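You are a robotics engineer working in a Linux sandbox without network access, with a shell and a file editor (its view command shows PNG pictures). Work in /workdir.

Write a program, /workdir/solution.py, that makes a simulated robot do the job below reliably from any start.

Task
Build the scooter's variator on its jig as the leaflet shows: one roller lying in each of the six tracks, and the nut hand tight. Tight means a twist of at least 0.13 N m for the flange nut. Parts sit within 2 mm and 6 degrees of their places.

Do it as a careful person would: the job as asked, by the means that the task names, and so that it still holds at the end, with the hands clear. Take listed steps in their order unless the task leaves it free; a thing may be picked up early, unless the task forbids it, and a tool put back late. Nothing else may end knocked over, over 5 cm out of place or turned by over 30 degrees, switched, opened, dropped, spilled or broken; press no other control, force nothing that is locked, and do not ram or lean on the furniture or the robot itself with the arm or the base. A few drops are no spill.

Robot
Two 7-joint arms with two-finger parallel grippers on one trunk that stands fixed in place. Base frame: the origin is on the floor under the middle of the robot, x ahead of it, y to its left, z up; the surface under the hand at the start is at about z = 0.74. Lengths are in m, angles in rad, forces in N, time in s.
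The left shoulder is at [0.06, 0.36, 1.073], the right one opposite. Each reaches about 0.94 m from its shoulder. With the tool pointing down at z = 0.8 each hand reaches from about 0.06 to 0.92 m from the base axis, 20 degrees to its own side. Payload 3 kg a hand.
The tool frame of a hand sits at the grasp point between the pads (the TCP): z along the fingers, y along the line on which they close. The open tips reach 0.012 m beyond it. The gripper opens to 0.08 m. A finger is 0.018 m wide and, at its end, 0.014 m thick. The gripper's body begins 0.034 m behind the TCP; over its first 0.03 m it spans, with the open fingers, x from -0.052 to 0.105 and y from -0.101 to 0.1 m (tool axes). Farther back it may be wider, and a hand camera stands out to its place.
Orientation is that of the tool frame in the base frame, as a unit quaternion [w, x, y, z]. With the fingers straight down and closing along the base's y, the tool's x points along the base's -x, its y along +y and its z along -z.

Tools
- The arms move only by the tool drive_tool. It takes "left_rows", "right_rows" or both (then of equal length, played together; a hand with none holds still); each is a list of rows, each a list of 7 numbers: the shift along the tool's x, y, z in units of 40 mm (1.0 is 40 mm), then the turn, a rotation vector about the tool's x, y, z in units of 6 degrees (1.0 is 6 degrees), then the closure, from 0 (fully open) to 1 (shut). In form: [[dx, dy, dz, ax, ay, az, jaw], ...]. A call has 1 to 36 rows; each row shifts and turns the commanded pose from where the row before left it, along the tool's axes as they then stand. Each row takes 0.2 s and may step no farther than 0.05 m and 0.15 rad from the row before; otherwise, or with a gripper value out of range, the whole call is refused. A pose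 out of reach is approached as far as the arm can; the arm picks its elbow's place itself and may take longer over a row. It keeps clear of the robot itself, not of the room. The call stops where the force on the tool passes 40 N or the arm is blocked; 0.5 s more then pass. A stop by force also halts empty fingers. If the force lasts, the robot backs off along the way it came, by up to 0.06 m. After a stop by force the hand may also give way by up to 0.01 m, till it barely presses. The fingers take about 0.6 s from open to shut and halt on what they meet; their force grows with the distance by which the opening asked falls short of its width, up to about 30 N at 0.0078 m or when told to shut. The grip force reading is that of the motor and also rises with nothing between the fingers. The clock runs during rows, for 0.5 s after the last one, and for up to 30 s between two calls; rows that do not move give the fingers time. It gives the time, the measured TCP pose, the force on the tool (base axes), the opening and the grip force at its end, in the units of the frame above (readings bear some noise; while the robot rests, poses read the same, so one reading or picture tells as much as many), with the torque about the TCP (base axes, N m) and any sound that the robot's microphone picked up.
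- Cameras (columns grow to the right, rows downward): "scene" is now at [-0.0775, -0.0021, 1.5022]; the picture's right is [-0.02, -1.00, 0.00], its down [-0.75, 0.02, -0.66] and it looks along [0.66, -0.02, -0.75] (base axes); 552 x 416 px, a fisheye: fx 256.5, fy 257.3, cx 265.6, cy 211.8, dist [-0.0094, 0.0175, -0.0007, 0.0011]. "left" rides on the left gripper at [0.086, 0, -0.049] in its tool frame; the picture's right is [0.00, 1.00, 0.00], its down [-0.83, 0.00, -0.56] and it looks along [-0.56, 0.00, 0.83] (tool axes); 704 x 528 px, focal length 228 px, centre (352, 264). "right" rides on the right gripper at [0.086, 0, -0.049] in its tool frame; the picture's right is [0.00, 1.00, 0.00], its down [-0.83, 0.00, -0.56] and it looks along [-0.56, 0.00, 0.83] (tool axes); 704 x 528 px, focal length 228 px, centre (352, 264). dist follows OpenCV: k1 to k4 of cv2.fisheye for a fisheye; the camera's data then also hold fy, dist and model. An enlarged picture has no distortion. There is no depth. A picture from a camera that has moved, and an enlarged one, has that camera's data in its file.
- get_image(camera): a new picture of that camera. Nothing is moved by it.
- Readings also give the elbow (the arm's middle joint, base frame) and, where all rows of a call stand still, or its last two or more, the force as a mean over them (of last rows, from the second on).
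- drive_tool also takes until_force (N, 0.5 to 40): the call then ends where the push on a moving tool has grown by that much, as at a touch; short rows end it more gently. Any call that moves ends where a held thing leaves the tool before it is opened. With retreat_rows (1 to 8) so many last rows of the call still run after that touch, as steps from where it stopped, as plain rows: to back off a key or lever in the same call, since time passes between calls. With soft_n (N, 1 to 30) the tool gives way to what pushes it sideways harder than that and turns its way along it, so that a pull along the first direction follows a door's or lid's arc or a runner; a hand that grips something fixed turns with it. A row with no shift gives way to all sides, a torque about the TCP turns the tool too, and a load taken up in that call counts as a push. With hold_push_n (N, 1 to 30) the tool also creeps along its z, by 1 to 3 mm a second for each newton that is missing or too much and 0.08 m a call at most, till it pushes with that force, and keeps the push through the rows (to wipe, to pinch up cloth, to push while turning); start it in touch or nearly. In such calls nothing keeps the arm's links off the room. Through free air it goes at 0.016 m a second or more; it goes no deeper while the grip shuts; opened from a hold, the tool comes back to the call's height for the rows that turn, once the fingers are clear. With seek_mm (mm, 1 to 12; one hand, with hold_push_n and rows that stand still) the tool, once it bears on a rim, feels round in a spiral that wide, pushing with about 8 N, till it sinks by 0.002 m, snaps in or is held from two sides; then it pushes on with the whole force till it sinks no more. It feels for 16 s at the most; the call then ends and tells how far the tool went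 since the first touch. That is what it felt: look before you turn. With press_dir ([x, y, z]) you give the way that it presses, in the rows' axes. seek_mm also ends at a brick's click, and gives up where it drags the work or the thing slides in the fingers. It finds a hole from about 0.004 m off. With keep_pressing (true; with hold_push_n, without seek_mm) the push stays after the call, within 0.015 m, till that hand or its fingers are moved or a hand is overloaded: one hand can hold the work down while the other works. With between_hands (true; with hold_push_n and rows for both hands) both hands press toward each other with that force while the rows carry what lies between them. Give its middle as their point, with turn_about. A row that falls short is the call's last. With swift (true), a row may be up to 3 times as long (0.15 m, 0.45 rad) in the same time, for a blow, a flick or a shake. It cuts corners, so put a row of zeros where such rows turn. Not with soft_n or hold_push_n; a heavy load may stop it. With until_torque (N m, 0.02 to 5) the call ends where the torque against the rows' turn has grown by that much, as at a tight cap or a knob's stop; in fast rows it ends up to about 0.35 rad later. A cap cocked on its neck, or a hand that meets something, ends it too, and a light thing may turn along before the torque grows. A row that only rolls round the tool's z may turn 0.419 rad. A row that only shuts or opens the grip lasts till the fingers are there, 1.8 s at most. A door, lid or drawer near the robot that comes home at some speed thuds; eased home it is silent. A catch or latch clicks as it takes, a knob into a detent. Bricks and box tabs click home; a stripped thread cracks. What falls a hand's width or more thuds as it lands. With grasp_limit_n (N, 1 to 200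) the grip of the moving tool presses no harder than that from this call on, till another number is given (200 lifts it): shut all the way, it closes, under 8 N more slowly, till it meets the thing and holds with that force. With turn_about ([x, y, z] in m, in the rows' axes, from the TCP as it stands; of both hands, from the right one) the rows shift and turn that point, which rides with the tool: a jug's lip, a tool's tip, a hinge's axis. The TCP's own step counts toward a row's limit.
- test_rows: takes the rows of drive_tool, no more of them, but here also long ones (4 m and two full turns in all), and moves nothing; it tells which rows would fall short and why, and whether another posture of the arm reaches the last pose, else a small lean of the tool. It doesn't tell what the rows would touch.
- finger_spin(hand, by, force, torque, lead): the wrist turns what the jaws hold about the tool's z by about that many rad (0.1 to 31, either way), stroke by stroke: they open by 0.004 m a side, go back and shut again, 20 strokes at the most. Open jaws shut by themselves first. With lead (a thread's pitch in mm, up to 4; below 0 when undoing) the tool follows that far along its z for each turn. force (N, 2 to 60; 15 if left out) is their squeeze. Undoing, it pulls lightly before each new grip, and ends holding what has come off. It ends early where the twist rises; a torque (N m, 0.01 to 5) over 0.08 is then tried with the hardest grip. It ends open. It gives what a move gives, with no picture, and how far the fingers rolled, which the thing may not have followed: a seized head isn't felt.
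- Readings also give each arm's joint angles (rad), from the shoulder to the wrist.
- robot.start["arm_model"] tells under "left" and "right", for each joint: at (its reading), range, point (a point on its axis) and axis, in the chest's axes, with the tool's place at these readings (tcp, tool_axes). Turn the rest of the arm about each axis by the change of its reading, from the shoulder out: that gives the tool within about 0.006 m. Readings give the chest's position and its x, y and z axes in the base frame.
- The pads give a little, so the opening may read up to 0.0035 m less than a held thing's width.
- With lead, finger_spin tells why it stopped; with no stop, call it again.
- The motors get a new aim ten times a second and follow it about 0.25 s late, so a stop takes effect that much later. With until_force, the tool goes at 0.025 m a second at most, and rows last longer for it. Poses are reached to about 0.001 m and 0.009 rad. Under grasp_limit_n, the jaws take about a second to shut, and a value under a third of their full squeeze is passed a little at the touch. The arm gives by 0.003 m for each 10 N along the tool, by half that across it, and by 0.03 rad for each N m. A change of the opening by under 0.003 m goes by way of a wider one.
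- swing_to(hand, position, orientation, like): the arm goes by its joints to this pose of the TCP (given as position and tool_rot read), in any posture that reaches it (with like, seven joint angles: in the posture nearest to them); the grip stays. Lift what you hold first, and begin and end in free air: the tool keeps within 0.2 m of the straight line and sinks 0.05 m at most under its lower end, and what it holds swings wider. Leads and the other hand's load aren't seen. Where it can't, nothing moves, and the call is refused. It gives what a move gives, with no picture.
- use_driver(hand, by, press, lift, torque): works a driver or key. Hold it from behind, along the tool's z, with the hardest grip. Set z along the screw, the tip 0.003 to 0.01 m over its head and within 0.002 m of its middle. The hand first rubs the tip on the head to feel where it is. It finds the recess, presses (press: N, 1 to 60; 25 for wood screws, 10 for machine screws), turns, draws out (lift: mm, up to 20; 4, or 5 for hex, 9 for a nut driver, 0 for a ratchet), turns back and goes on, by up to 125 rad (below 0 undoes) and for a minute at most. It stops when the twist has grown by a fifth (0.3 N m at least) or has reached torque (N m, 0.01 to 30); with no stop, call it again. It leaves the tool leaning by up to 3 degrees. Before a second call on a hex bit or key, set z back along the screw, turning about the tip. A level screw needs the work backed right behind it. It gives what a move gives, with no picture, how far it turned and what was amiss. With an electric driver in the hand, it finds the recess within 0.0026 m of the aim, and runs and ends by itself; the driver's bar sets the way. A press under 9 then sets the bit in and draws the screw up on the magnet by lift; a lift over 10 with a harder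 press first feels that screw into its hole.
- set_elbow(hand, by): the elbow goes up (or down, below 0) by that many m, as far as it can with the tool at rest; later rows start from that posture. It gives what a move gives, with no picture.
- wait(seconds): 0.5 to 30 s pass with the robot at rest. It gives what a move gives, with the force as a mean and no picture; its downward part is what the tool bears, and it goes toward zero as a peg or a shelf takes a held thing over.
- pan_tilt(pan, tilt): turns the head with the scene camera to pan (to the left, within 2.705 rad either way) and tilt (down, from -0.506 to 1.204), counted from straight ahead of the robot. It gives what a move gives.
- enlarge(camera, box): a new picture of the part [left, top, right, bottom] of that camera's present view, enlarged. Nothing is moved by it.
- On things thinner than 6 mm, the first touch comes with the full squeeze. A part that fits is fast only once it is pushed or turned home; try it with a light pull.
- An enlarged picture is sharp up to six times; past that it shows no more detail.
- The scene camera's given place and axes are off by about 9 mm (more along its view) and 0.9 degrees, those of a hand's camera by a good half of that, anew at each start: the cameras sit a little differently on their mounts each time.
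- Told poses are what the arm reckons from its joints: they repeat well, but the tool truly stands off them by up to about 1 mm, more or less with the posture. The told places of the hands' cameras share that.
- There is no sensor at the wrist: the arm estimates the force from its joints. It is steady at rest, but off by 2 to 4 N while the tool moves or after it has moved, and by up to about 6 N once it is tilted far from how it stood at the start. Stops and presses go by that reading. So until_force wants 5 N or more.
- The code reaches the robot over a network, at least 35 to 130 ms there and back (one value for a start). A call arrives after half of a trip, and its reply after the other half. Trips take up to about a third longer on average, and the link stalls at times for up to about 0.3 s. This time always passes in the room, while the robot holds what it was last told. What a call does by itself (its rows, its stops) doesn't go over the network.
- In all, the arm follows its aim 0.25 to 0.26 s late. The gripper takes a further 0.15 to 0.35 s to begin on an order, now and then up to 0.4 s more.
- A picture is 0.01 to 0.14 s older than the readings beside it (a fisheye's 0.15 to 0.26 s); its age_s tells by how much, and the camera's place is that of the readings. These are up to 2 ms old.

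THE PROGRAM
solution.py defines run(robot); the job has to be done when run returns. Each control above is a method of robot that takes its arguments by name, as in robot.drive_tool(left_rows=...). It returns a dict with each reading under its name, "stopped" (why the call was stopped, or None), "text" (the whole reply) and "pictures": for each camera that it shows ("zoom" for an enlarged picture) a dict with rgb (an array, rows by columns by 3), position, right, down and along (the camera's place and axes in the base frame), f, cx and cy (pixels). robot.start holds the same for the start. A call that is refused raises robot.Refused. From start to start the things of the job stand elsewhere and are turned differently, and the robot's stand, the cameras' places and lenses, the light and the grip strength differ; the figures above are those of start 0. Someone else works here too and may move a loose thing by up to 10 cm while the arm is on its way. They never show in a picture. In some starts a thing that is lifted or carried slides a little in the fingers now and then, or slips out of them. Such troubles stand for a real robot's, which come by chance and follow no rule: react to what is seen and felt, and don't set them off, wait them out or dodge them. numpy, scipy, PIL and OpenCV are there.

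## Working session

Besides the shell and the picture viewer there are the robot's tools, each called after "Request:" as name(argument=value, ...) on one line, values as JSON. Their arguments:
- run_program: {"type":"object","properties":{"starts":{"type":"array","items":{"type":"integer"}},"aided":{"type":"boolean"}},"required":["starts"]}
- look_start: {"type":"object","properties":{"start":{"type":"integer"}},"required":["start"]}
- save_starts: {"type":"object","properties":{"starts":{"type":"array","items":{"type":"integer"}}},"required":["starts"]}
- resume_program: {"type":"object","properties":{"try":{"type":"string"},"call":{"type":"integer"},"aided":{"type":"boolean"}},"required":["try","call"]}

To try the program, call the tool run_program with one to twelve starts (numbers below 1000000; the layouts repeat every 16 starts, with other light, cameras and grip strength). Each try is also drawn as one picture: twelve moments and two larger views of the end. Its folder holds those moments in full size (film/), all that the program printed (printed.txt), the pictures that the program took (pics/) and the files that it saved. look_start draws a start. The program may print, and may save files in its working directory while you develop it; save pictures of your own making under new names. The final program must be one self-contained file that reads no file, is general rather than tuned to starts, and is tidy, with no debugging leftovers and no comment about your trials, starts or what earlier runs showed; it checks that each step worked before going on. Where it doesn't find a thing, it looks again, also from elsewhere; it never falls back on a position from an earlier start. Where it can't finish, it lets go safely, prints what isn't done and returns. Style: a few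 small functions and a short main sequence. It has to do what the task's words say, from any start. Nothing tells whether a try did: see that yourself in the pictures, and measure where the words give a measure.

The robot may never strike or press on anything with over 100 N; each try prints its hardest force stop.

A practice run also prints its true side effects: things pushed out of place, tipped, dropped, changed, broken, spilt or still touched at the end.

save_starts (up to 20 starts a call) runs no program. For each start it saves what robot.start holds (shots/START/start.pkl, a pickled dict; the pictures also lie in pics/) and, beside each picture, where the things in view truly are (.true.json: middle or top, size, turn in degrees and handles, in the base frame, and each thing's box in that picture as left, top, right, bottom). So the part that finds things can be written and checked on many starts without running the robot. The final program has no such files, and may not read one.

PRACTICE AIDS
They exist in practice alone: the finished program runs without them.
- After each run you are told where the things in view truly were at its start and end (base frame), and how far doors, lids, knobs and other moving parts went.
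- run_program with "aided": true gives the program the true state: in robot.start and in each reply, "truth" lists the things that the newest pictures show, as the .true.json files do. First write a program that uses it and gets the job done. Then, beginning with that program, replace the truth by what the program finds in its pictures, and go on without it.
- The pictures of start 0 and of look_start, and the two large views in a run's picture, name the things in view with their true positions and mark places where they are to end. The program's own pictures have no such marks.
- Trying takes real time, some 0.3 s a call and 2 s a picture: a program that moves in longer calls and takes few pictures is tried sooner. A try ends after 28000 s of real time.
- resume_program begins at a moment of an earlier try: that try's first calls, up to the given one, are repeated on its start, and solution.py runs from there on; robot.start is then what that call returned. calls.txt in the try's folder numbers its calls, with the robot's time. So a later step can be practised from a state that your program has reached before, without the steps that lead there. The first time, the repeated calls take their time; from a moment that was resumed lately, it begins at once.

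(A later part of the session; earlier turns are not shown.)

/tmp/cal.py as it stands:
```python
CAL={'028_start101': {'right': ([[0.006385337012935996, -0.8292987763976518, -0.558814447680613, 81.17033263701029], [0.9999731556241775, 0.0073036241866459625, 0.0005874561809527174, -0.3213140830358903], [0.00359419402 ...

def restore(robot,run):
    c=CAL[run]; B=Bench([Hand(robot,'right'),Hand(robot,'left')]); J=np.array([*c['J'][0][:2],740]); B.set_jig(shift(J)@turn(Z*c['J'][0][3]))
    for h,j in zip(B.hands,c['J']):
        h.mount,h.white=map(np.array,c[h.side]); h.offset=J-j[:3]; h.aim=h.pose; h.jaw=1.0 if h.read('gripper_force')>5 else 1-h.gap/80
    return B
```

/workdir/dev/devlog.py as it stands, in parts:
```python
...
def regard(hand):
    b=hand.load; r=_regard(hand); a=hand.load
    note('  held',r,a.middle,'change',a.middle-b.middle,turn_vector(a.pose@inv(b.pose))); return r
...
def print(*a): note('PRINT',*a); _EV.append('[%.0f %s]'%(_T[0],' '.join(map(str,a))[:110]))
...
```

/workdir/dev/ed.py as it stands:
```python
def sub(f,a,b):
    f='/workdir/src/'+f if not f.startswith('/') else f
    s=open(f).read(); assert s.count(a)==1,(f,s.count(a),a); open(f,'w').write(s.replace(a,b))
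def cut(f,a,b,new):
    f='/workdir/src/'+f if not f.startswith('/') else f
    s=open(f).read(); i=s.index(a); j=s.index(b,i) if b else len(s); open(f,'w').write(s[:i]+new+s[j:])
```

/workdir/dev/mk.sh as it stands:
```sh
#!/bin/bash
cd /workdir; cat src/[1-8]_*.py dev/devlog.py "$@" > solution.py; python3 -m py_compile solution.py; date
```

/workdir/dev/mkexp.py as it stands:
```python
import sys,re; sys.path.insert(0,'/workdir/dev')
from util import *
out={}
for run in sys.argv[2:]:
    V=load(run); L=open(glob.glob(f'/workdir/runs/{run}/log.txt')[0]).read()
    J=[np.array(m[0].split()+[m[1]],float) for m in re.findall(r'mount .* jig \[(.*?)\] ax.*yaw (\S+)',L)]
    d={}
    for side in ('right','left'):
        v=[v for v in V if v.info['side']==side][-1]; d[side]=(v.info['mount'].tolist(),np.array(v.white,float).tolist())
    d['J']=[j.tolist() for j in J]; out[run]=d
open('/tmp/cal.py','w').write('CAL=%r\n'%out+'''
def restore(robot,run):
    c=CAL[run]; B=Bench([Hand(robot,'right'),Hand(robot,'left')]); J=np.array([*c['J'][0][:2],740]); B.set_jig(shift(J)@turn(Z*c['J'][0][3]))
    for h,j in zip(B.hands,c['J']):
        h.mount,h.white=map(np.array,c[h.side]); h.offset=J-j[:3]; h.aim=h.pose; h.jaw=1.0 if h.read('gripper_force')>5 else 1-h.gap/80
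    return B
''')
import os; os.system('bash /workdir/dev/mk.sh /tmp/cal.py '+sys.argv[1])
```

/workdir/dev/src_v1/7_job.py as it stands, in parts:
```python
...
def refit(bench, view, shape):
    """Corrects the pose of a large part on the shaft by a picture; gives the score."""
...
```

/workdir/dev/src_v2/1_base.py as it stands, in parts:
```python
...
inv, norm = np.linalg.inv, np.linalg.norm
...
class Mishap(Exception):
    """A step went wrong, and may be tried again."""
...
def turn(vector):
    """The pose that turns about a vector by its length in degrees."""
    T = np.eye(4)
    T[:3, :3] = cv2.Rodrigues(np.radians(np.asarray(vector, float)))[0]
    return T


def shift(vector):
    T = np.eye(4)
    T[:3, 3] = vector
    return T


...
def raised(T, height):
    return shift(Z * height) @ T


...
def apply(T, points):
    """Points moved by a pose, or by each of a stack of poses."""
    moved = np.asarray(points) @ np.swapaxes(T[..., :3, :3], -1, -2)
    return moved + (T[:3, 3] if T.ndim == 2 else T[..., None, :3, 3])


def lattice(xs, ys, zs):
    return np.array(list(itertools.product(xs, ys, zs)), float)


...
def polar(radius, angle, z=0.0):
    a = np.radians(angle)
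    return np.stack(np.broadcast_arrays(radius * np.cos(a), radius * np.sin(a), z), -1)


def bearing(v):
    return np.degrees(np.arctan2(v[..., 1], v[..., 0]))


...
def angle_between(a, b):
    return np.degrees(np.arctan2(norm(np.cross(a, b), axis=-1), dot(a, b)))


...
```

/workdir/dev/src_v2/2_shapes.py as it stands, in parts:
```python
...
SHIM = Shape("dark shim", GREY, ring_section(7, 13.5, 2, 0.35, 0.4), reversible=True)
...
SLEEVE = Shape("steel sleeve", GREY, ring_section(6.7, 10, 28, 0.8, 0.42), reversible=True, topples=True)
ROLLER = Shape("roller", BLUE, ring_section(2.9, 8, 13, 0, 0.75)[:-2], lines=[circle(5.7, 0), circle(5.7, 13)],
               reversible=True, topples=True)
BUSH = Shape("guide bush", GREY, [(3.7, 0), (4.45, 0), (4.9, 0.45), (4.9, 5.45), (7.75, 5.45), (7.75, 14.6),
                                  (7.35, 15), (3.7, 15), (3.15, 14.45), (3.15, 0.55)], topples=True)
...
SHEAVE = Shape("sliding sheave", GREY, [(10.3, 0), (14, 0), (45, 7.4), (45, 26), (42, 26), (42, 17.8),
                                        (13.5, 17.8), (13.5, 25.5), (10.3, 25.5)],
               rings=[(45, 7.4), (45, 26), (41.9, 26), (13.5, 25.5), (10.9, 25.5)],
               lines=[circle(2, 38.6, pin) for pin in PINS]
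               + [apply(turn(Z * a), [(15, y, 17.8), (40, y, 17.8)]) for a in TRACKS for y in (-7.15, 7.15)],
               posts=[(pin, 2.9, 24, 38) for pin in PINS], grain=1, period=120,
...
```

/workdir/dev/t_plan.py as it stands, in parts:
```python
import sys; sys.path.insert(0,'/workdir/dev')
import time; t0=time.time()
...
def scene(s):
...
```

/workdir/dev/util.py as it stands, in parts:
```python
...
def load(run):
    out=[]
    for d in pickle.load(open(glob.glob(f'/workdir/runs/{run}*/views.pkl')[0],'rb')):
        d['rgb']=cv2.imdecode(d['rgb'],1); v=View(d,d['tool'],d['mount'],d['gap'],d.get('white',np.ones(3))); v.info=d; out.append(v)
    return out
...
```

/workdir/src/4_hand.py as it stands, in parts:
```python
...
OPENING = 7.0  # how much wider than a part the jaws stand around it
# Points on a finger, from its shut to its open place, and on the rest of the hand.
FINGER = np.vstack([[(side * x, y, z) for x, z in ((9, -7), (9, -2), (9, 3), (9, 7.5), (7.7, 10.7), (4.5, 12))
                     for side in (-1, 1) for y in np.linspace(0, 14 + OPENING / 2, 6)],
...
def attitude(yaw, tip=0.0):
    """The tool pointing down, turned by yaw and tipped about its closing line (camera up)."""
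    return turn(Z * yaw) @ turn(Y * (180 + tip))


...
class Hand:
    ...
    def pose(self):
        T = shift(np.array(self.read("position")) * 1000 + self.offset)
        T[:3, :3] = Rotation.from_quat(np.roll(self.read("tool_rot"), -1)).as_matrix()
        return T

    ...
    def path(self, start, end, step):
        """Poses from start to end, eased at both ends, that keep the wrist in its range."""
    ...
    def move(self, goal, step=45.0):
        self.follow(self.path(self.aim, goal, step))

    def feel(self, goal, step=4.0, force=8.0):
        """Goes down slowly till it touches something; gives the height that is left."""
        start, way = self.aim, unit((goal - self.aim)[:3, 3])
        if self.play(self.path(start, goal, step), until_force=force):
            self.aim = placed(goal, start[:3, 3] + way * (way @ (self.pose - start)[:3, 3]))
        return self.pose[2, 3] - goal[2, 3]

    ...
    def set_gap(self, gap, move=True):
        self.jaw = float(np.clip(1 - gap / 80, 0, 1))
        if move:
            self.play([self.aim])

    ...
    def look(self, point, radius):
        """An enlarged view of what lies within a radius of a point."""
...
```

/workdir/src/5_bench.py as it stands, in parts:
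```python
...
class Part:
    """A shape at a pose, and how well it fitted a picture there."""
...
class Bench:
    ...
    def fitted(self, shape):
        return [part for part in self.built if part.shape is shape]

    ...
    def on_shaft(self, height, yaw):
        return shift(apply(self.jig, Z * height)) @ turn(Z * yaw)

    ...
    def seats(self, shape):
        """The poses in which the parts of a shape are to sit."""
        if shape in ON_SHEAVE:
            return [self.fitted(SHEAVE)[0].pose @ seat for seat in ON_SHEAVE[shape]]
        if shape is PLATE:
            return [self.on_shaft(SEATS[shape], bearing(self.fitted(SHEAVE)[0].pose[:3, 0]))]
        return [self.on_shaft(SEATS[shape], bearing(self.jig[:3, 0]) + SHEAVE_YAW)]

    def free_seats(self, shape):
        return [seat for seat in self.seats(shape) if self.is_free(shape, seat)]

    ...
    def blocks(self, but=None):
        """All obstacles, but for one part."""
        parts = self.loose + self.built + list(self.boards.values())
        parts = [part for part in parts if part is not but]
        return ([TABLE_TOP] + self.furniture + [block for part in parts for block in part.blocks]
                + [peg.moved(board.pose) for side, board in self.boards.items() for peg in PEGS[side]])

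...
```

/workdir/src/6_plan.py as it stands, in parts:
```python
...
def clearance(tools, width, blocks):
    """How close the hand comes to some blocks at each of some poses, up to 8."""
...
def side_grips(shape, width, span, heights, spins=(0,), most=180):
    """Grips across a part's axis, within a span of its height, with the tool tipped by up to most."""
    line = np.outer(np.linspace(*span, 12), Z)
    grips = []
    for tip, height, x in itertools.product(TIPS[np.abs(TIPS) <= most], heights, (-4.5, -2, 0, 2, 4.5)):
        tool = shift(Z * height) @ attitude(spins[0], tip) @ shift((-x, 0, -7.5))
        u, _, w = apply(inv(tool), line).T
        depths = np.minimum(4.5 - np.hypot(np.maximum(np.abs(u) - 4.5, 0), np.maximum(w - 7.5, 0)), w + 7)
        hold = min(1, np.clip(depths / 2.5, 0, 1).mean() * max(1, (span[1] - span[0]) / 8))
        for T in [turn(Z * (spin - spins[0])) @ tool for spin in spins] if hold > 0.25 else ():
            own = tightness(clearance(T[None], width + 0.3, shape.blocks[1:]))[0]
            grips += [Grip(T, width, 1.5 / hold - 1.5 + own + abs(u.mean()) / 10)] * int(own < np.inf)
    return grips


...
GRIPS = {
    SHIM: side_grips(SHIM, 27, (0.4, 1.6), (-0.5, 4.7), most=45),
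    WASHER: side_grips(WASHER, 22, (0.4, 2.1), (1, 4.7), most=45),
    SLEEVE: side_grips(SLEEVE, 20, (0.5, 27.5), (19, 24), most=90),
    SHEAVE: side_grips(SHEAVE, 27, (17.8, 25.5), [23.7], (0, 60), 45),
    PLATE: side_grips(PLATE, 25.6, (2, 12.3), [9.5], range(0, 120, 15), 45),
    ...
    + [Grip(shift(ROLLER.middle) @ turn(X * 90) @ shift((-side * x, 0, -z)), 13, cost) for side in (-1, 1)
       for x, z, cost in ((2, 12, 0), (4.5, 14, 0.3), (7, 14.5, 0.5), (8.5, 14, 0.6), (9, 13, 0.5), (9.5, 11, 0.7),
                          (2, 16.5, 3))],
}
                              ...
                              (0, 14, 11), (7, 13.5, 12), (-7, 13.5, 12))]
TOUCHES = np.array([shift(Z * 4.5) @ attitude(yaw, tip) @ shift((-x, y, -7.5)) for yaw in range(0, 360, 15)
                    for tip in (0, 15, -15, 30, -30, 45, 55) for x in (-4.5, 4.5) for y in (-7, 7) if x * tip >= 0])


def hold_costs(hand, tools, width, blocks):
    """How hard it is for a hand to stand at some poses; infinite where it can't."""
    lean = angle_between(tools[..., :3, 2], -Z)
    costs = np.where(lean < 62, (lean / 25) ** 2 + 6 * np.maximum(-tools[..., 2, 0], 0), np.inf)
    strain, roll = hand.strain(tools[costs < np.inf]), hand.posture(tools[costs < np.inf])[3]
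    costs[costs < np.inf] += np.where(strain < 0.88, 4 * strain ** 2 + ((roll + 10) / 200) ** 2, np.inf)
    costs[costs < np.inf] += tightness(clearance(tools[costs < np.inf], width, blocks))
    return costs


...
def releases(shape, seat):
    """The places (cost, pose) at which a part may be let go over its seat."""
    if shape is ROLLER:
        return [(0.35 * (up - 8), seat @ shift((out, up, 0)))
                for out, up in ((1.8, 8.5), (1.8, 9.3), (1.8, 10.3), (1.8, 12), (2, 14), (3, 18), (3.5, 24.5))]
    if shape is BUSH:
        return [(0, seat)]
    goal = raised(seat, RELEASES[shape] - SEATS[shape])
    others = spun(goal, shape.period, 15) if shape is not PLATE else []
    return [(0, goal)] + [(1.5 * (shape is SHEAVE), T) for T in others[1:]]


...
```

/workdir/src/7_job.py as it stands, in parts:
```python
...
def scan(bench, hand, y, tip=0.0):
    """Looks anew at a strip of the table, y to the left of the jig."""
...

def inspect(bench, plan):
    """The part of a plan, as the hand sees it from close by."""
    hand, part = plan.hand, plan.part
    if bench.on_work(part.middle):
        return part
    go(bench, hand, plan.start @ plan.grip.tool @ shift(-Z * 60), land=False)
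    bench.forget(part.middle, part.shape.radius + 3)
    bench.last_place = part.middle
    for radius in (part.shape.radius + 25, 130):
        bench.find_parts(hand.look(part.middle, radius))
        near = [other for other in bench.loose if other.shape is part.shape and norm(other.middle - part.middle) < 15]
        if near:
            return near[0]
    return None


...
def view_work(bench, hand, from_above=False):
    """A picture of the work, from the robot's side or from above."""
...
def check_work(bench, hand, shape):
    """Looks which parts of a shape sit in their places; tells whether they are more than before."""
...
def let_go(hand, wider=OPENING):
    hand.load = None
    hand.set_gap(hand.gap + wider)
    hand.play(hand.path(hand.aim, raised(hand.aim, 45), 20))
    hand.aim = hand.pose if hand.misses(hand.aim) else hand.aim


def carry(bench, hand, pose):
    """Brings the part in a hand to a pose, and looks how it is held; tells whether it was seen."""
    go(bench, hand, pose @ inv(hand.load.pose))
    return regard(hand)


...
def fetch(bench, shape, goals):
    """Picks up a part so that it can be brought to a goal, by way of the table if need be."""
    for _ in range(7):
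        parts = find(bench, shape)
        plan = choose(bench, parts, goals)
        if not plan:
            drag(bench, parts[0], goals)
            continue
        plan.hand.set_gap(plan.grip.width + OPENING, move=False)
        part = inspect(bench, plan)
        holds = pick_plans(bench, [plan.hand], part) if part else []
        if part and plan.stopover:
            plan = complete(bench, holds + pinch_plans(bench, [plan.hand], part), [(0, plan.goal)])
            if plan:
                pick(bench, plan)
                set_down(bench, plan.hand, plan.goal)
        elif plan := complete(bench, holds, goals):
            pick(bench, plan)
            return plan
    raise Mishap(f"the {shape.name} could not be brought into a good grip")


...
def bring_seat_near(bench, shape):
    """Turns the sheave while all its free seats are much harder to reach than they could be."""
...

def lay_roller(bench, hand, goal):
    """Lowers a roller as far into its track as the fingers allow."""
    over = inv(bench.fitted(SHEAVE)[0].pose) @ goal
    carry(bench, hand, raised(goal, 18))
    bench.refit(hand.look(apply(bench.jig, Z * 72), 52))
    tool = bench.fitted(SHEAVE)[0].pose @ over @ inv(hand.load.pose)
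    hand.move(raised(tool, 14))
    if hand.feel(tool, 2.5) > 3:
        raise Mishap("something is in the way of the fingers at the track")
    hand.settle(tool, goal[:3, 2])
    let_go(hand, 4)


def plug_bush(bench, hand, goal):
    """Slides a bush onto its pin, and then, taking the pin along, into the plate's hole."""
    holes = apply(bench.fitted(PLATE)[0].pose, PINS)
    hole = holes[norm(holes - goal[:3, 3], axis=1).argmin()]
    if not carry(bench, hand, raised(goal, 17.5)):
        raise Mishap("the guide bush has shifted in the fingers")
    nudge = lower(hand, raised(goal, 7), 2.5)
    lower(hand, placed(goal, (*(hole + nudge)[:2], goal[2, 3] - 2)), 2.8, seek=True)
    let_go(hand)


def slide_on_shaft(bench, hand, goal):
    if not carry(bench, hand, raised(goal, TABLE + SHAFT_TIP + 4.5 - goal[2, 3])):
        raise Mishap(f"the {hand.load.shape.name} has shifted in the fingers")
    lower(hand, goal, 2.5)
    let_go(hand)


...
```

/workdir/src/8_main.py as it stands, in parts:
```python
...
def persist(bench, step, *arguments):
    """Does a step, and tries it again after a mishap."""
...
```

```bash
cd /workdir && grep -v "look\|fit\|move<\|travel" runs/029_start101/log.txt | cut -c1-200 | head -60; grep travel runs/029_start101/log.txt | tail -3| cut -c1-200
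```

```text
 190.7 c8        r feel<body<run 14 [726.1  -2.2 828.7] err [ 0.67  0.61 12.7 ] 0.2 gap 11.9 F [-0.9  0.2  1.2] Mz -0.07 st 0.17 q 7 -7 55 0 m-4 STOP stopped in row 11 (right hand): the force on the t
 190.7 c8    t0 x17.5: [18.4  0.2 31.7] F1 11.90
 198.8 c14       r feel<body<run 14 [727.1  -1.9 828.6] err [ 0.44  0.16 12.69] 0.2 gap 11.9 F [-0.5  0.7  1.7] Mz -0.17 st 0.20 q 7 -7 56 0 m-4 STOP stopped in row 11 (right hand): the force on the t
 198.8 c14   t0 x19.0: [19.4 -0.1 31.7] F2 11.90
 207.0 c20       r feel<body<run 14 [728.6  -1.7 828.6] err [ 0.76 -0.52 12.44] 0.2 gap 11.9 F [-0.8  0.7  1. ] Mz 0.09 st 0.22 q 7 -7 56 0 m-4 STOP stopped in row 11 (right hand): the force on the to
 207.0 c20   t0 x20.5: [20.8 -0.8 31.4] F1 11.90
 215.3 c26       r feel<body<run 14 [728.9  -0.7 827.2] err [ 0.3  -0.07 11.04] 0.1 gap 11.9 F [-0.3  1.6  0.5] Mz 0.17 st 0.24 q 7 -7 56 0 m-4 STOP stopped in row 12 (right hand): the force on the to
 215.3 c26   t0 x21.5: [21.7 -0.2 30. ] F0 11.90
 222.3 c32       r feel<body<run 14 [730.2   0.9 839.7] err [ 0.7   0.91 23.69] 0.3 gap 11.9 F [ 1.7 -0.5  1.5] Mz 0.11 st 0.26 q 7 -7 57 0 m-3 STOP stopped in row 5 (right hand): the force on the too
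 222.3 c32   t0 x22.5: [23.5  0.5 42.7] F2 11.90
 230.5 c38       r feel<body<run 14 [724.6  -3.2 830.4] err [ 0.56  0.27 15.84] 0.3 gap 12.3 F [-2.4 -0.7  2.4] Mz 0.01 st 0.01 q 7 -8 30 1 m-5 STOP stopped in row 8 (right hand): the force on the too
 230.5 c38   t15 x17.5: [18.1 -0.  34.8] F2 12.30
 238.2 c44       r feel<body<run 14 [725.4  -2.6 830.6] err [ 0.11  0.12 16.1 ] 0.3 gap 11.9 F [-2.5  0.2  1.9] Mz -0.03 st 0.00 q 7 -8 30 1 m-5 STOP stopped in row 9 (right hand): the force on the to
 238.2 c44   t15 x19.0: [19.1  0.1 35.1] F2 11.90
 246.0 c50       r feel<body<run 14 [725.9  -1.5 829. ] err [-0.53  0.04 14.4 ] 0.2 gap 11.9 F [-1.6  0.1  2.6] Mz -0.14 st 0.01 q 7 -8 30 1 m-5 STOP stopped in row 9 (right hand): the force on the to
 246.0 c50   t15 x20.5: [20.   0.3 33.4] F3 11.90
 253.0 c56       r feel<body<run 14 [728.2  -0.7 837. ] err [ 0.61  0.47 22.24] 0.3 gap 11.9 F [-1.7  0.3  1.7] Mz 0.03 st 0.00 q 7 -8 31 1 m-4 STOP stopped in row 6 (right hand): the force on the too
 253.0 c56   t15 x21.5: [22.2  0.1 41.3] F2 11.90
 260.2 c62       r feel<body<run 14 [729.1   0.4 837.3] err [ 0.64  0.93 22.71] 0.4 gap 11.9 F [-0.5  0.   1.6] Mz 0.12 st 0.00 q 7 -8 31 1 m-4 STOP stopped in row 6 (right hand): the force on the too
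 260.2 c62   t15 x22.5: [23.5  0.5 41.7] F2 11.90
 268.1 c68       r feel<body<run 14 [723.9  -4.2 829.8] err [ 0.75 -0.21 16.77] 0.2 gap 12.3 F [0.7 1.8 0.5] Mz -0.05 st 0.85 q 6 -9 8 3 m-12 STOP stopped in row 8 (right hand): the force on the tool 
 268.1 c68   t28 x17.5: [18.  -0.5 35.8] F0 12.30
 275.9 c74       r feel<body<run 14 [724.7  -3.2 829.8] err [ 0.27 -0.03 16.72] 0.2 gap 11.9 F [-0.9  0.  -0.8] Mz 0.03 st 0.85 q 6 -9 9 3 m-11 STOP stopped in row 9 (right hand): the force on the too
 275.9 c74   t28 x19.0: [19.2 -0.1 35.7] F-1 11.90
 283.2 c80       r feel<body<run 14 [725.9  -1.6 834.1] err [ 0.16  0.77 21.05] 0.6 gap 11.9 F [-0.7  0.7  1.8] Mz -0.07 st 0.85 q 6 -9 9 3 m-12 STOP stopped in row 7 (right hand): the force on the to
 283.2 c80   t28 x20.5: [21.   0.7 40.1] F2 11.90
 290.5 c86       r feel<body<run 14 [727.1  -1.3 834.3] err [ 0.44  0.62 21.33] 0.3 gap 11.9 F [-1.6 -0.4  0.8] Mz -0.10 st 0.83 q 6 -9 9 3 m-10 STOP stopped in row 7 (right hand): the force on the to
 290.5 c86   t28 x21.5: [22.2  0.3 40.4] F1 11.90
 297.7 c92       r feel<body<run 14 [728.   -0.6 834.8] err [ 0.49  0.68 21.66] 0.5 gap 11.9 F [-2.4  1.2  0.9] Mz -0.18 st 0.83 q 6 -9 9 3 m-11 STOP stopped in row 6 (right hand): the force on the to
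 297.7 c92   t28 x22.5: [23.2  0.4 40.7] F1 11.90
 305.7 c96       r feel<body<run 9 [584.4 -10.1 752.6] err [ 0.05 -0.37  7.56] 0.4 gap 0.0 F [-0.2  0.3  0.4] Mz -0.10 st 0.00 q 1 -1 31 34 m34 STOP stopped in row 8 (right hand): the force on the too
 312.9 c100      r feel<body<run 9 [585.2  -9.7 754.4] err [0.85 0.03 9.36] 0.2 gap 0.0 F [ 0.7 -0.4  0.8] Mz -0.05 st 0.00 q 5 5 51 28 m25 STOP stopped in row 7 (right hand): the force on the tool ch
 320.1 c104      r feel<body<run 9 [584.2  -9.8 755.3] err [-0.15 -0.07 10.26] 0.2 gap 0.0 F [0.6 0.5 2.5] Mz -0.14 st 0.00 q 7 9 72 25 m22 STOP stopped in row 6 (right hand): the force on the tool ch
 325.4 c107  Traceback (most recent call last):
  File "solution.py", line 1656, in run
    try: (body if 'body' in globals() else _run)(robot)
         ~~~~~~~~~~~~~~~~~~~~~~~~~~~~~~~~~~~~~~~^^^^^^^
  File "solution.py", line 1692, in body
    go(B,h,raised(T,50)); h.move(raised(T,22),10); h.feel(raised(T,5),2,6); out.append('tip%d z%.1f F%.0f'%(tip,h.pose[2,3]-740,h.read('wrist_force')[2])); h.move(raised(h.aim,30),10)
    ~~^^^^^^^^^^^^^^^^^^
  File "solution.py", line 1133, in go
    ~~~~~~~~~~~^^^^^^^^^^^^^^^^^^^^^^^^^^^^^^^^^
    self.follow(self.path(self.aim, route[0], 25) + route[1:] + (self.path(route[-1], goal, 25) if land else []))
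    ~~~~~~~~~~~^^^^^^^^^^^^^^^^^^^^^^^^^^^^^^^^^^^^^^^^^^^^^^^^^^^^^^^^^^^^^^^^^^^^^^^^^^^^^^^^^^^^^^^^^^^^^^^^^^
  File "solution.py", line 615, in follow
    raise Mishap(f"the {self.side} hand was stopped: {stop or 'out of reach'}")
<run_path>.Mishap: the right hand was stopped: out of reach

 325.4 c107      r travel<body<run 2 [585.1  -7.3 794.5] err [0.75 2.43 4.46] 2.2 gap 0.0 F [-17.2  -0.5  24.1] Mz -0.26 st 0.53 q 9 11 95 26 m22  
    hand.travel(goal, bench.blocks(), **options)
  File "solution.py", line 661, in travel
```

```bash
cd /workdir && export OMP_NUM_THREADS=1 && cp -r src dev/src_v3 && cat > /tmp/e.py <<'EOF'
import sys; sys.path.insert(0,'/workdir/dev')
from ed import *
cut('4_hand.py','FINGER = np.vstack','BODY = ','''ACROSS = np.linspace(0, 14 + OPENING / 2, 6)
FINGER = np.vstack([lattice((-9, 9), ACROSS, (-7, -2, 3, 7.5)), lattice((-9, -4.5, 0, 4.5, 9), ACROSS, [12]),
                    lattice((-10, 0, 10), (0, 8, 16, 23), [-15]), lattice((-10, 0, 10), (0, 10, 20, 29), [-24])])
''')
sub('6_plan.py','''        tool = shift(Z * height) @ attitude(spins[0], tip) @ shift((-x, 0, -7.5))
        u, _, w = apply(inv(tool), line).T
        depths = np.minimum(4.5 - np.hypot(np.maximum(np.abs(u) - 4.5, 0), np.maximum(w - 7.5, 0)), w + 7)
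''','''        corner = 4.5 * (np.abs(polar(1, tip)).sum() - 1) * (abs(tip) <= 60)  # how much lower it reaches when tipped
        tool = shift(Z * (height + corner)) @ attitude(spins[0], tip) @ shift((-x, 0, -7.5))
        u, _, w = apply(inv(tool), line).T
        depths = np.min([9 - np.abs(u), 12 - w, w + 7], axis=0)
''')
sub('6_plan.py','''for x, z, cost in ((2, 12, 0), (4.5, 14, 0.3), (7, 14.5, 0.5), (8.5, 14, 0.6), (9, 13, 0.5), (9.5, 11, 0.7),
                          (2, 16.5, 3))],''','''for x, z, cost in ((2, 12, 0), (4.5, 14.5, 0.3), (9, 12, 0.3), (12.2, 13.6, 0.5), (2, 16.5, 3))],''')
cut('6_plan.py','TOUCHES = ','def hold_costs','''TOUCHES = np.array([attitude(yaw, tip) @ shift((-x, y, -12)) for yaw in range(0, 360, 15)
                    for tip in (0, 15, -15, 30, -30, 45, 55) for x in (-1, 1) for y in (-7, 7) if x * tip >= 0
                    for x in [x * (8 if tip else 4.5)]])


''')
cut('6_plan.py','        return [(0.35 * (up - 8)','    if shape is BUSH:','''        return [(cost, seat @ shift((out, up, 0)) @ turn(Z * -lean)) for cost, out, up, lean in LAYINGS]
''')
sub('6_plan.py','def hold_costs','''# How a roller is held in its track: cost, how far out from and up over its seat, and the outward lean of the
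# fingers, which have to pass between the shaft and a pin and end just over the sleeve.
LAYINGS = ((0, 2.0, 4.7, 15), (0.6, 1.4, 4.3, 18), (1.5, 1.0, 4.5, 20), (3, 0.9, 5.7, 22), (6, 0.8, 7.6, 25))


def hold_costs''')
sub('6_plan.py','''if x * tip >= 0
                    for x in [x * (8 if tip else 4.5)]])


#''','''if x * tip >= 0
                    for x in [x * (8 if tip else 4.5)]])
#''')
cut('7_job.py','def lay_roller','def plug_bush','''def lay_roller(bench, plan):
    """Lowers a roller into its track, and lets go only once it is between the track's walls."""
    hand, over = plan.hand, inv(bench.fitted(SHEAVE)[0].pose) @ plan.goal
    carry(bench, hand, raised(plan.goal, 22))
    if norm(hand.load.middle - apply(inv(plan.grip.tool), ROLLER.middle)) > 2.5:
        raise Mishap("the roller has shifted in the fingers")
    for side in (0, 0.9, -0.9, 0, 1.7, -1.7):
        bench.refit(hand.look(apply(bench.jig, Z * 72), 52))
        tool = bench.fitted(SHEAVE)[0].pose @ over @ shift(Z * side) @ plan.grip.tool
        hand.move(raised(tool, 14))
        if hand.feel(tool, 2.5) < 1.6:
            return let_go(hand, 4)
        hand.move(raised(tool, 22), 15)
    raise Mishap("the roller does not go into its track")


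''')
sub('7_job.py','''def plug_bush(bench, hand, goal):
    """Slides a bush onto its pin, and then, taking the pin along, into the plate's hole."""
''','''def plug_bush(bench, plan):
    """Slides a bush onto its pin, and then, taking the pin along, into the plate's hole."""
    hand, goal = plan.hand, plan.goal
''')
sub('7_job.py','''def slide_on_shaft(bench, hand, goal):
''','''def slide_on_shaft(bench, plan):
    hand, goal = plan.hand, plan.goal
''')
sub('7_job.py','(bench, plan.hand, plan.goal)\n    if not check_work','(bench, plan)\n    if not check_work')
EOF
python3 /tmp/e.py; cat > dev/t_lay.py <<'EOF'
import sys; sys.path.insert(0,'/workdir/dev')
from t_plan import *
B=scene(0); B.built=[Part(SLEEVE,B.on_shaft(49,0)),Part(SHEAVE,B.on_shaft(49.2,62))]; B.sightings=[]
S=B.built[1].pose
for seat in B.seats(ROLLER)[:2]:
  for (c,T),lay in zip(releases(ROLLER,seat),LAYINGS):
    for g in GRIPS[ROLLER]:
        tools=T@ROLLER.likenesses@g.tool; ok=angle_between(tools[:,:3,2],-Z)<62
        room=clearance(tools[ok],g.width,B.blocks())
        for t,r in zip(tools[ok],room):
            if r>-0.3 and (r>0 or abs(apply(inv(g.tool),ROLLER.middle)[0])>12): print(lay,apply(inv(g.tool),ROLLER.middle),'out lean %.0f'%np.degrees(np.arcsin(-t[:3,2]@seat[:3,0])),'room %.2f'%r)
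EOF
python3 dev/t_lay.py | awk 'NR<45'
```

```text
import 1.082115650177002 {'dark shim': 60, 'bright washer': 70, 'steel sleeve': 170, 'sliding sheave': 44, 'ramp plate': 328, 'guide bush': 637, 'flange nut': 400, 'pin': 55, 'roller': 180}
(0, 2.0, 4.7, 15) [-12.2   0.   13.6] out lean 15 room 0.57
(0, 2.0, 4.7, 15) [12.2  0.  13.6] out lean 15 room 0.57
(0.6, 1.4, 4.3, 18) [-12.2   0.   13.6] out lean 18 room 0.82
(0.6, 1.4, 4.3, 18) [12.2  0.  13.6] out lean 18 room 0.82
(1.5, 1.0, 4.5, 20) [-12.2   0.   13.6] out lean 20 room 0.77
(1.5, 1.0, 4.5, 20) [12.2  0.  13.6] out lean 20 room 0.77
(3, 0.9, 5.7, 22) [-12.2   0.   13.6] out lean 22 room 0.56
(3, 0.9, 5.7, 22) [12.2  0.  13.6] out lean 22 room 0.56
(6, 0.8, 7.6, 25) [-9.  0. 12.] out lean 10 room 0.73
(6, 0.8, 7.6, 25) [-12.2   0.   13.6] out lean 10 room 0.29
(6, 0.8, 7.6, 25) [-12.2   0.   13.6] out lean 25 room 1.06
(6, 0.8, 7.6, 25) [ 9.  0. 12.] out lean 10 room 0.73
(6, 0.8, 7.6, 25) [12.2  0.  13.6] out lean 25 room 1.06
(6, 0.8, 7.6, 25) [12.2  0.  13.6] out lean 10 room 0.29
(0, 2.0, 4.7, 15) [-12.2   0.   13.6] out lean 15 room 0.57
(0, 2.0, 4.7, 15) [12.2  0.  13.6] out lean 15 room 0.57
(0.6, 1.4, 4.3, 18) [-12.2   0.   13.6] out lean 18 room 0.82
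(0.6, 1.4, 4.3, 18) [12.2  0.  13.6] out lean 18 room 0.82
(1.5, 1.0, 4.5, 20) [-12.2   0.   13.6] out lean 20 room 0.77
(1.5, 1.0, 4.5, 20) [12.2  0.  13.6] out lean 20 room 0.77
(3, 0.9, 5.7, 22) [-12.2   0.   13.6] out lean 22 room 0.56
(3, 0.9, 5.7, 22) [12.2  0.  13.6] out lean 22 room 0.56
(6, 0.8, 7.6, 25) [-9.  0. 12.] out lean 10 room 0.73
(6, 0.8, 7.6, 25) [-12.2   0.   13.6] out lean 10 room 0.29
(6, 0.8, 7.6, 25) [-12.2   0.   13.6] out lean 25 room 1.06
(6, 0.8, 7.6, 25) [ 9.  0. 12.] out lean 10 room 0.73
(6, 0.8, 7.6, 25) [12.2  0.  13.6] out lean 25 room 1.06
(6, 0.8, 7.6, 25) [12.2  0.  13.6] out lean 10 room 0.29
```

```bash
cd /workdir && export OMP_NUM_THREADS=1 && cat > dev/x7.py <<'EOF'
def probe(B,offsets):
    bring_seat_near(B,ROLLER)
    plan=fetch(B,ROLLER,[p for seat in B.free_seats(ROLLER) for p in releases(ROLLER,seat)])
    hand, over = plan.hand, inv(B.fitted(SHEAVE)[0].pose) @ plan.goal
    ok=carry(B, hand, raised(plan.goal, 22)); _EV.append('\nheld %s %s'%(ok,hand.load.middle.round(1)))
    for side in offsets:
        B.refit(hand.look(apply(B.jig, Z * 72), 52)); S=B.fitted(SHEAVE)[0].pose
        tool = S @ over @ shift(Z * side) @ plan.grip.tool
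        hand.move(raised(tool, 14)); left=hand.feel(tool, 2.5); e=(hand.pose-tool)[:3,3]@plan.goal[:3,2]; stop=bool(hand.reading['stopped'])
        ok=regard(hand); m=hand.load.middle
        if side is offsets[-1]: let_go(hand,4)
        else: hand.move(raised(tool, 22), 15)
        B.refit(hand.look(apply(B.jig, Z * 72), 52))
        _EV.append('\n side %.1f(%.1f) left %.1f %s held %s %s dyaw %.1f'%(side,side+e,left,'S'*stop,ok,m.round(1),bearing(B.fitted(SHEAVE)[0].pose[:3,0])-bearing(S[:3,0])))
    _EV.append('-> %s'%check_work(B,hand,ROLLER))
def body(robot):
    B=restore(robot,'028_start101'); h=B.hands[0]
    B.built=[Part(SHIM,B.on_shaft(47,0)),Part(SLEEVE,B.on_shaft(49,0)),Part(SHEAVE,B.on_shaft(49.2,62))]
    h.set_gap(45,move=False); view_work(B,h,True)
    for y in (-225,-375,-75): scan(B,h,y)
    probe(B,[0.0,0.6,-0.6,1.0,-1.0,1.4,-1.4,2.0,-2.0,0.01])
    probe(B,[0.0,0.8,-0.8,1.2,-1.2,1.6,-1.6,0.01])
    for k in range(4): persist(B,build_in,ROLLER)
EOF
python3 dev/mkexp.py dev/x7.py 028_start101
```

```text
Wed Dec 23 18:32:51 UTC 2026
```

Request:
resume_program(try="028_start101", call=103)

```text
start 101: the program ran to its end; ended at 824 s after 367 calls; force stops 0; side effects: none; picture: runs/030_start101/film.png
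truly, at the start (base frame, m): dark shim middle [0.576, 0.369, 0.763], turned -95.0 degrees; steel sleeve middle [0.664, 0.109, 0.754], turned -98.0 degrees; sliding sheave middle [0.566, 0.456, 0.759], turned 163.0 degrees; ramp plate middle [0.658, 0.197, 0.77], turned -95.0 degrees; bright washer middle [0.565, 0.239, 0.763], turned -95.0 degrees; roller weight middle [0.618, -0.02, 0.748], turned -26.0 degrees; roller weight middle [0.549, -0.372, 0.76], turned -48.0 degrees; roller weight middle [0.648, -0.349, 0.76], turned 177.0 degrees; roller weight middle [0.75, -0.216, 0.748], turned -153.0 degrees; roller weight middle [0.507, -0.226, 0.748], turned 8.0 degrees; roller weight middle [0.71, -0.422, 0.76], turned 6.0 degrees; guide bush middle [0.493, -0.269, 0.747], turned 57.0 degrees; guide bush middle [0.499, -0.005, 0.747], turned -47.0 degrees; guide bush middle [0.507, -0.378, 0.747], turned -116.0 degrees; flange nut middle [0.705, 0.414, 0.75], turned 176.0 degrees; roller board middle [0.64, -0.285, 0.749], turned -90.0 degrees
truly, at the end (base frame, m): steel sleeve middle [0.715, -0.01, 0.803], turned -87.0 degrees; sliding sheave middle [0.715, -0.01, 0.808], turned 153.0 degrees; ramp plate middle [0.658, 0.197, 0.77], turned -95.0 degrees; bright washer middle [0.565, 0.239, 0.763], turned -95.0 degrees; roller weight middle [0.734, -0.02, 0.807], turned -28.0 degrees; roller weight middle [0.715, 0.012, 0.807], turned 91.0 degrees; roller weight middle [0.696, 0.0, 0.807], turned -27.0 degrees; roller weight middle [0.749, -0.208, 0.746], turned -171.0 degrees; roller weight middle [0.698, -0.022, 0.807], turned -147.0 degrees; roller weight middle [0.734, 0.002, 0.807], turned -145.0 degrees; guide bush middle [0.493, -0.269, 0.747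], turned 57.0 degrees; guide bush middle [0.499, -0.005, 0.747], turned -47.0 degrees; guide bush middle [0.507, -0.378, 0.747], turned -116.0 degrees; flange nut middle [0.705, 0.414, 0.75], turned 176.0 degrees; variator jig middle [0.715, -0.01, 0.792], turned -90.0 degrees; roller board middle [0.64, -0.285, 0.749], turned -90.0 degrees
sim 824 real 1010 cpu 69 
held True [-12.4   0.1  13.9] 
 side 0.0(-1.2) left 2.7 S held False [-12.4   0.1  13.9] dyaw -0.5 
 side 0.6(-0.0) left -0.3  held False [-12.4   0.1  13.9] dyaw -0.0 
 side -0.6(-1.2) left 3.4 S held False [-12.4   0.1  13.9] dyaw -0.2 
 side 1.0(0.3) left -0.3  held False [-12.4   0.1  13.9] dyaw 0.0 
 side -1.0(-1.4) left 2.7  held True [-12.4   0.8  13.6] dyaw -0.2 
 side 1.4(1.0) left 2.8  held False [-12.4   0.8  13.6] dyaw -0.0 
 side -1.4(-1.3) left 9.4 S held True [-12.4  -0.   13.5] dyaw 0.0 
 side 2.0(1.1) left 2.6 S held True [-12.4  -0.6  13.5] dyaw 0.0 
 side -2.0(-1.9) left 9.6 S held False [-12.4  -0.6  13.5] dyaw 0.0 
 side 0.0(-0.1) left -0.0  held False [-12.4  -0.6  13.5] dyaw -0.0 -> True 
held True [-13.    0.1  14.3] 
 side 0.0(0.4) left 0.3  held False [-13.    0.1  14.3] dyaw -0.1 
 side 0.8(0.8) left 0.4 S held False [-13.    0.1  14.3] dyaw 0.4 
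 side -0.8(-0.4) left 0.1  held False [-13.    0.1  14.3] dyaw -0.3 
 side 1.2(1.0) left 9.8 S held True [-13.    0.   14.5] dyaw -0.0 
 side -1.2(0.3) left 3.5  held True [-13.    0.3  10.2] dyaw 1.1 
 side 1.6(1.6) left 10.9 S held False [-13.    0.3  10.2] dyaw 0.0 
 side -1.6(-0.7) left 3.9 S held False [-13.    0.3  10.2] dyaw 0.2 
 side 0.0(0.2) left 9.7 S held True [-13.   -0.2  14.3] dyaw 0.0 -> True [467 Setback: the roller does not go into its track.] stage-roller drag [560 Setback: there is no way to take hold of the roller.] drag drag [596 Setback: there is no way to take hold of the roller.] drag [605 Setback: there is no way to take hold of the roller.] drag [653 Setback: there is no way to take hold of the roller.] drag [696 Setback: there is no way to take hold of the roller.] drag [738 Setback: there is no way to take hold of the roller.] drag [781 Setback: there is no way to take hold of the roller.] drag [824 Setback: there is no way to take hold of the roller.] tion.py", line 1663, in run
    try: (body if 'body' in globals() else _run)(robot)
         ~~~~~~~~~~~~~~~~~~~~~~~~~~~~~~~~~~~~~~~^^^^^^^
  File "solution.py", line 1697, in body
    for k in range(4): persist(B,build_in,ROLLER)
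                       ~~~~~~~^^^^^^^^^^^^^^^^^^^
  File "solution.py", line 1581, in persist
    raise Mishap("too many setbacks")
<run_path>.Mishap: too many setbacks
```

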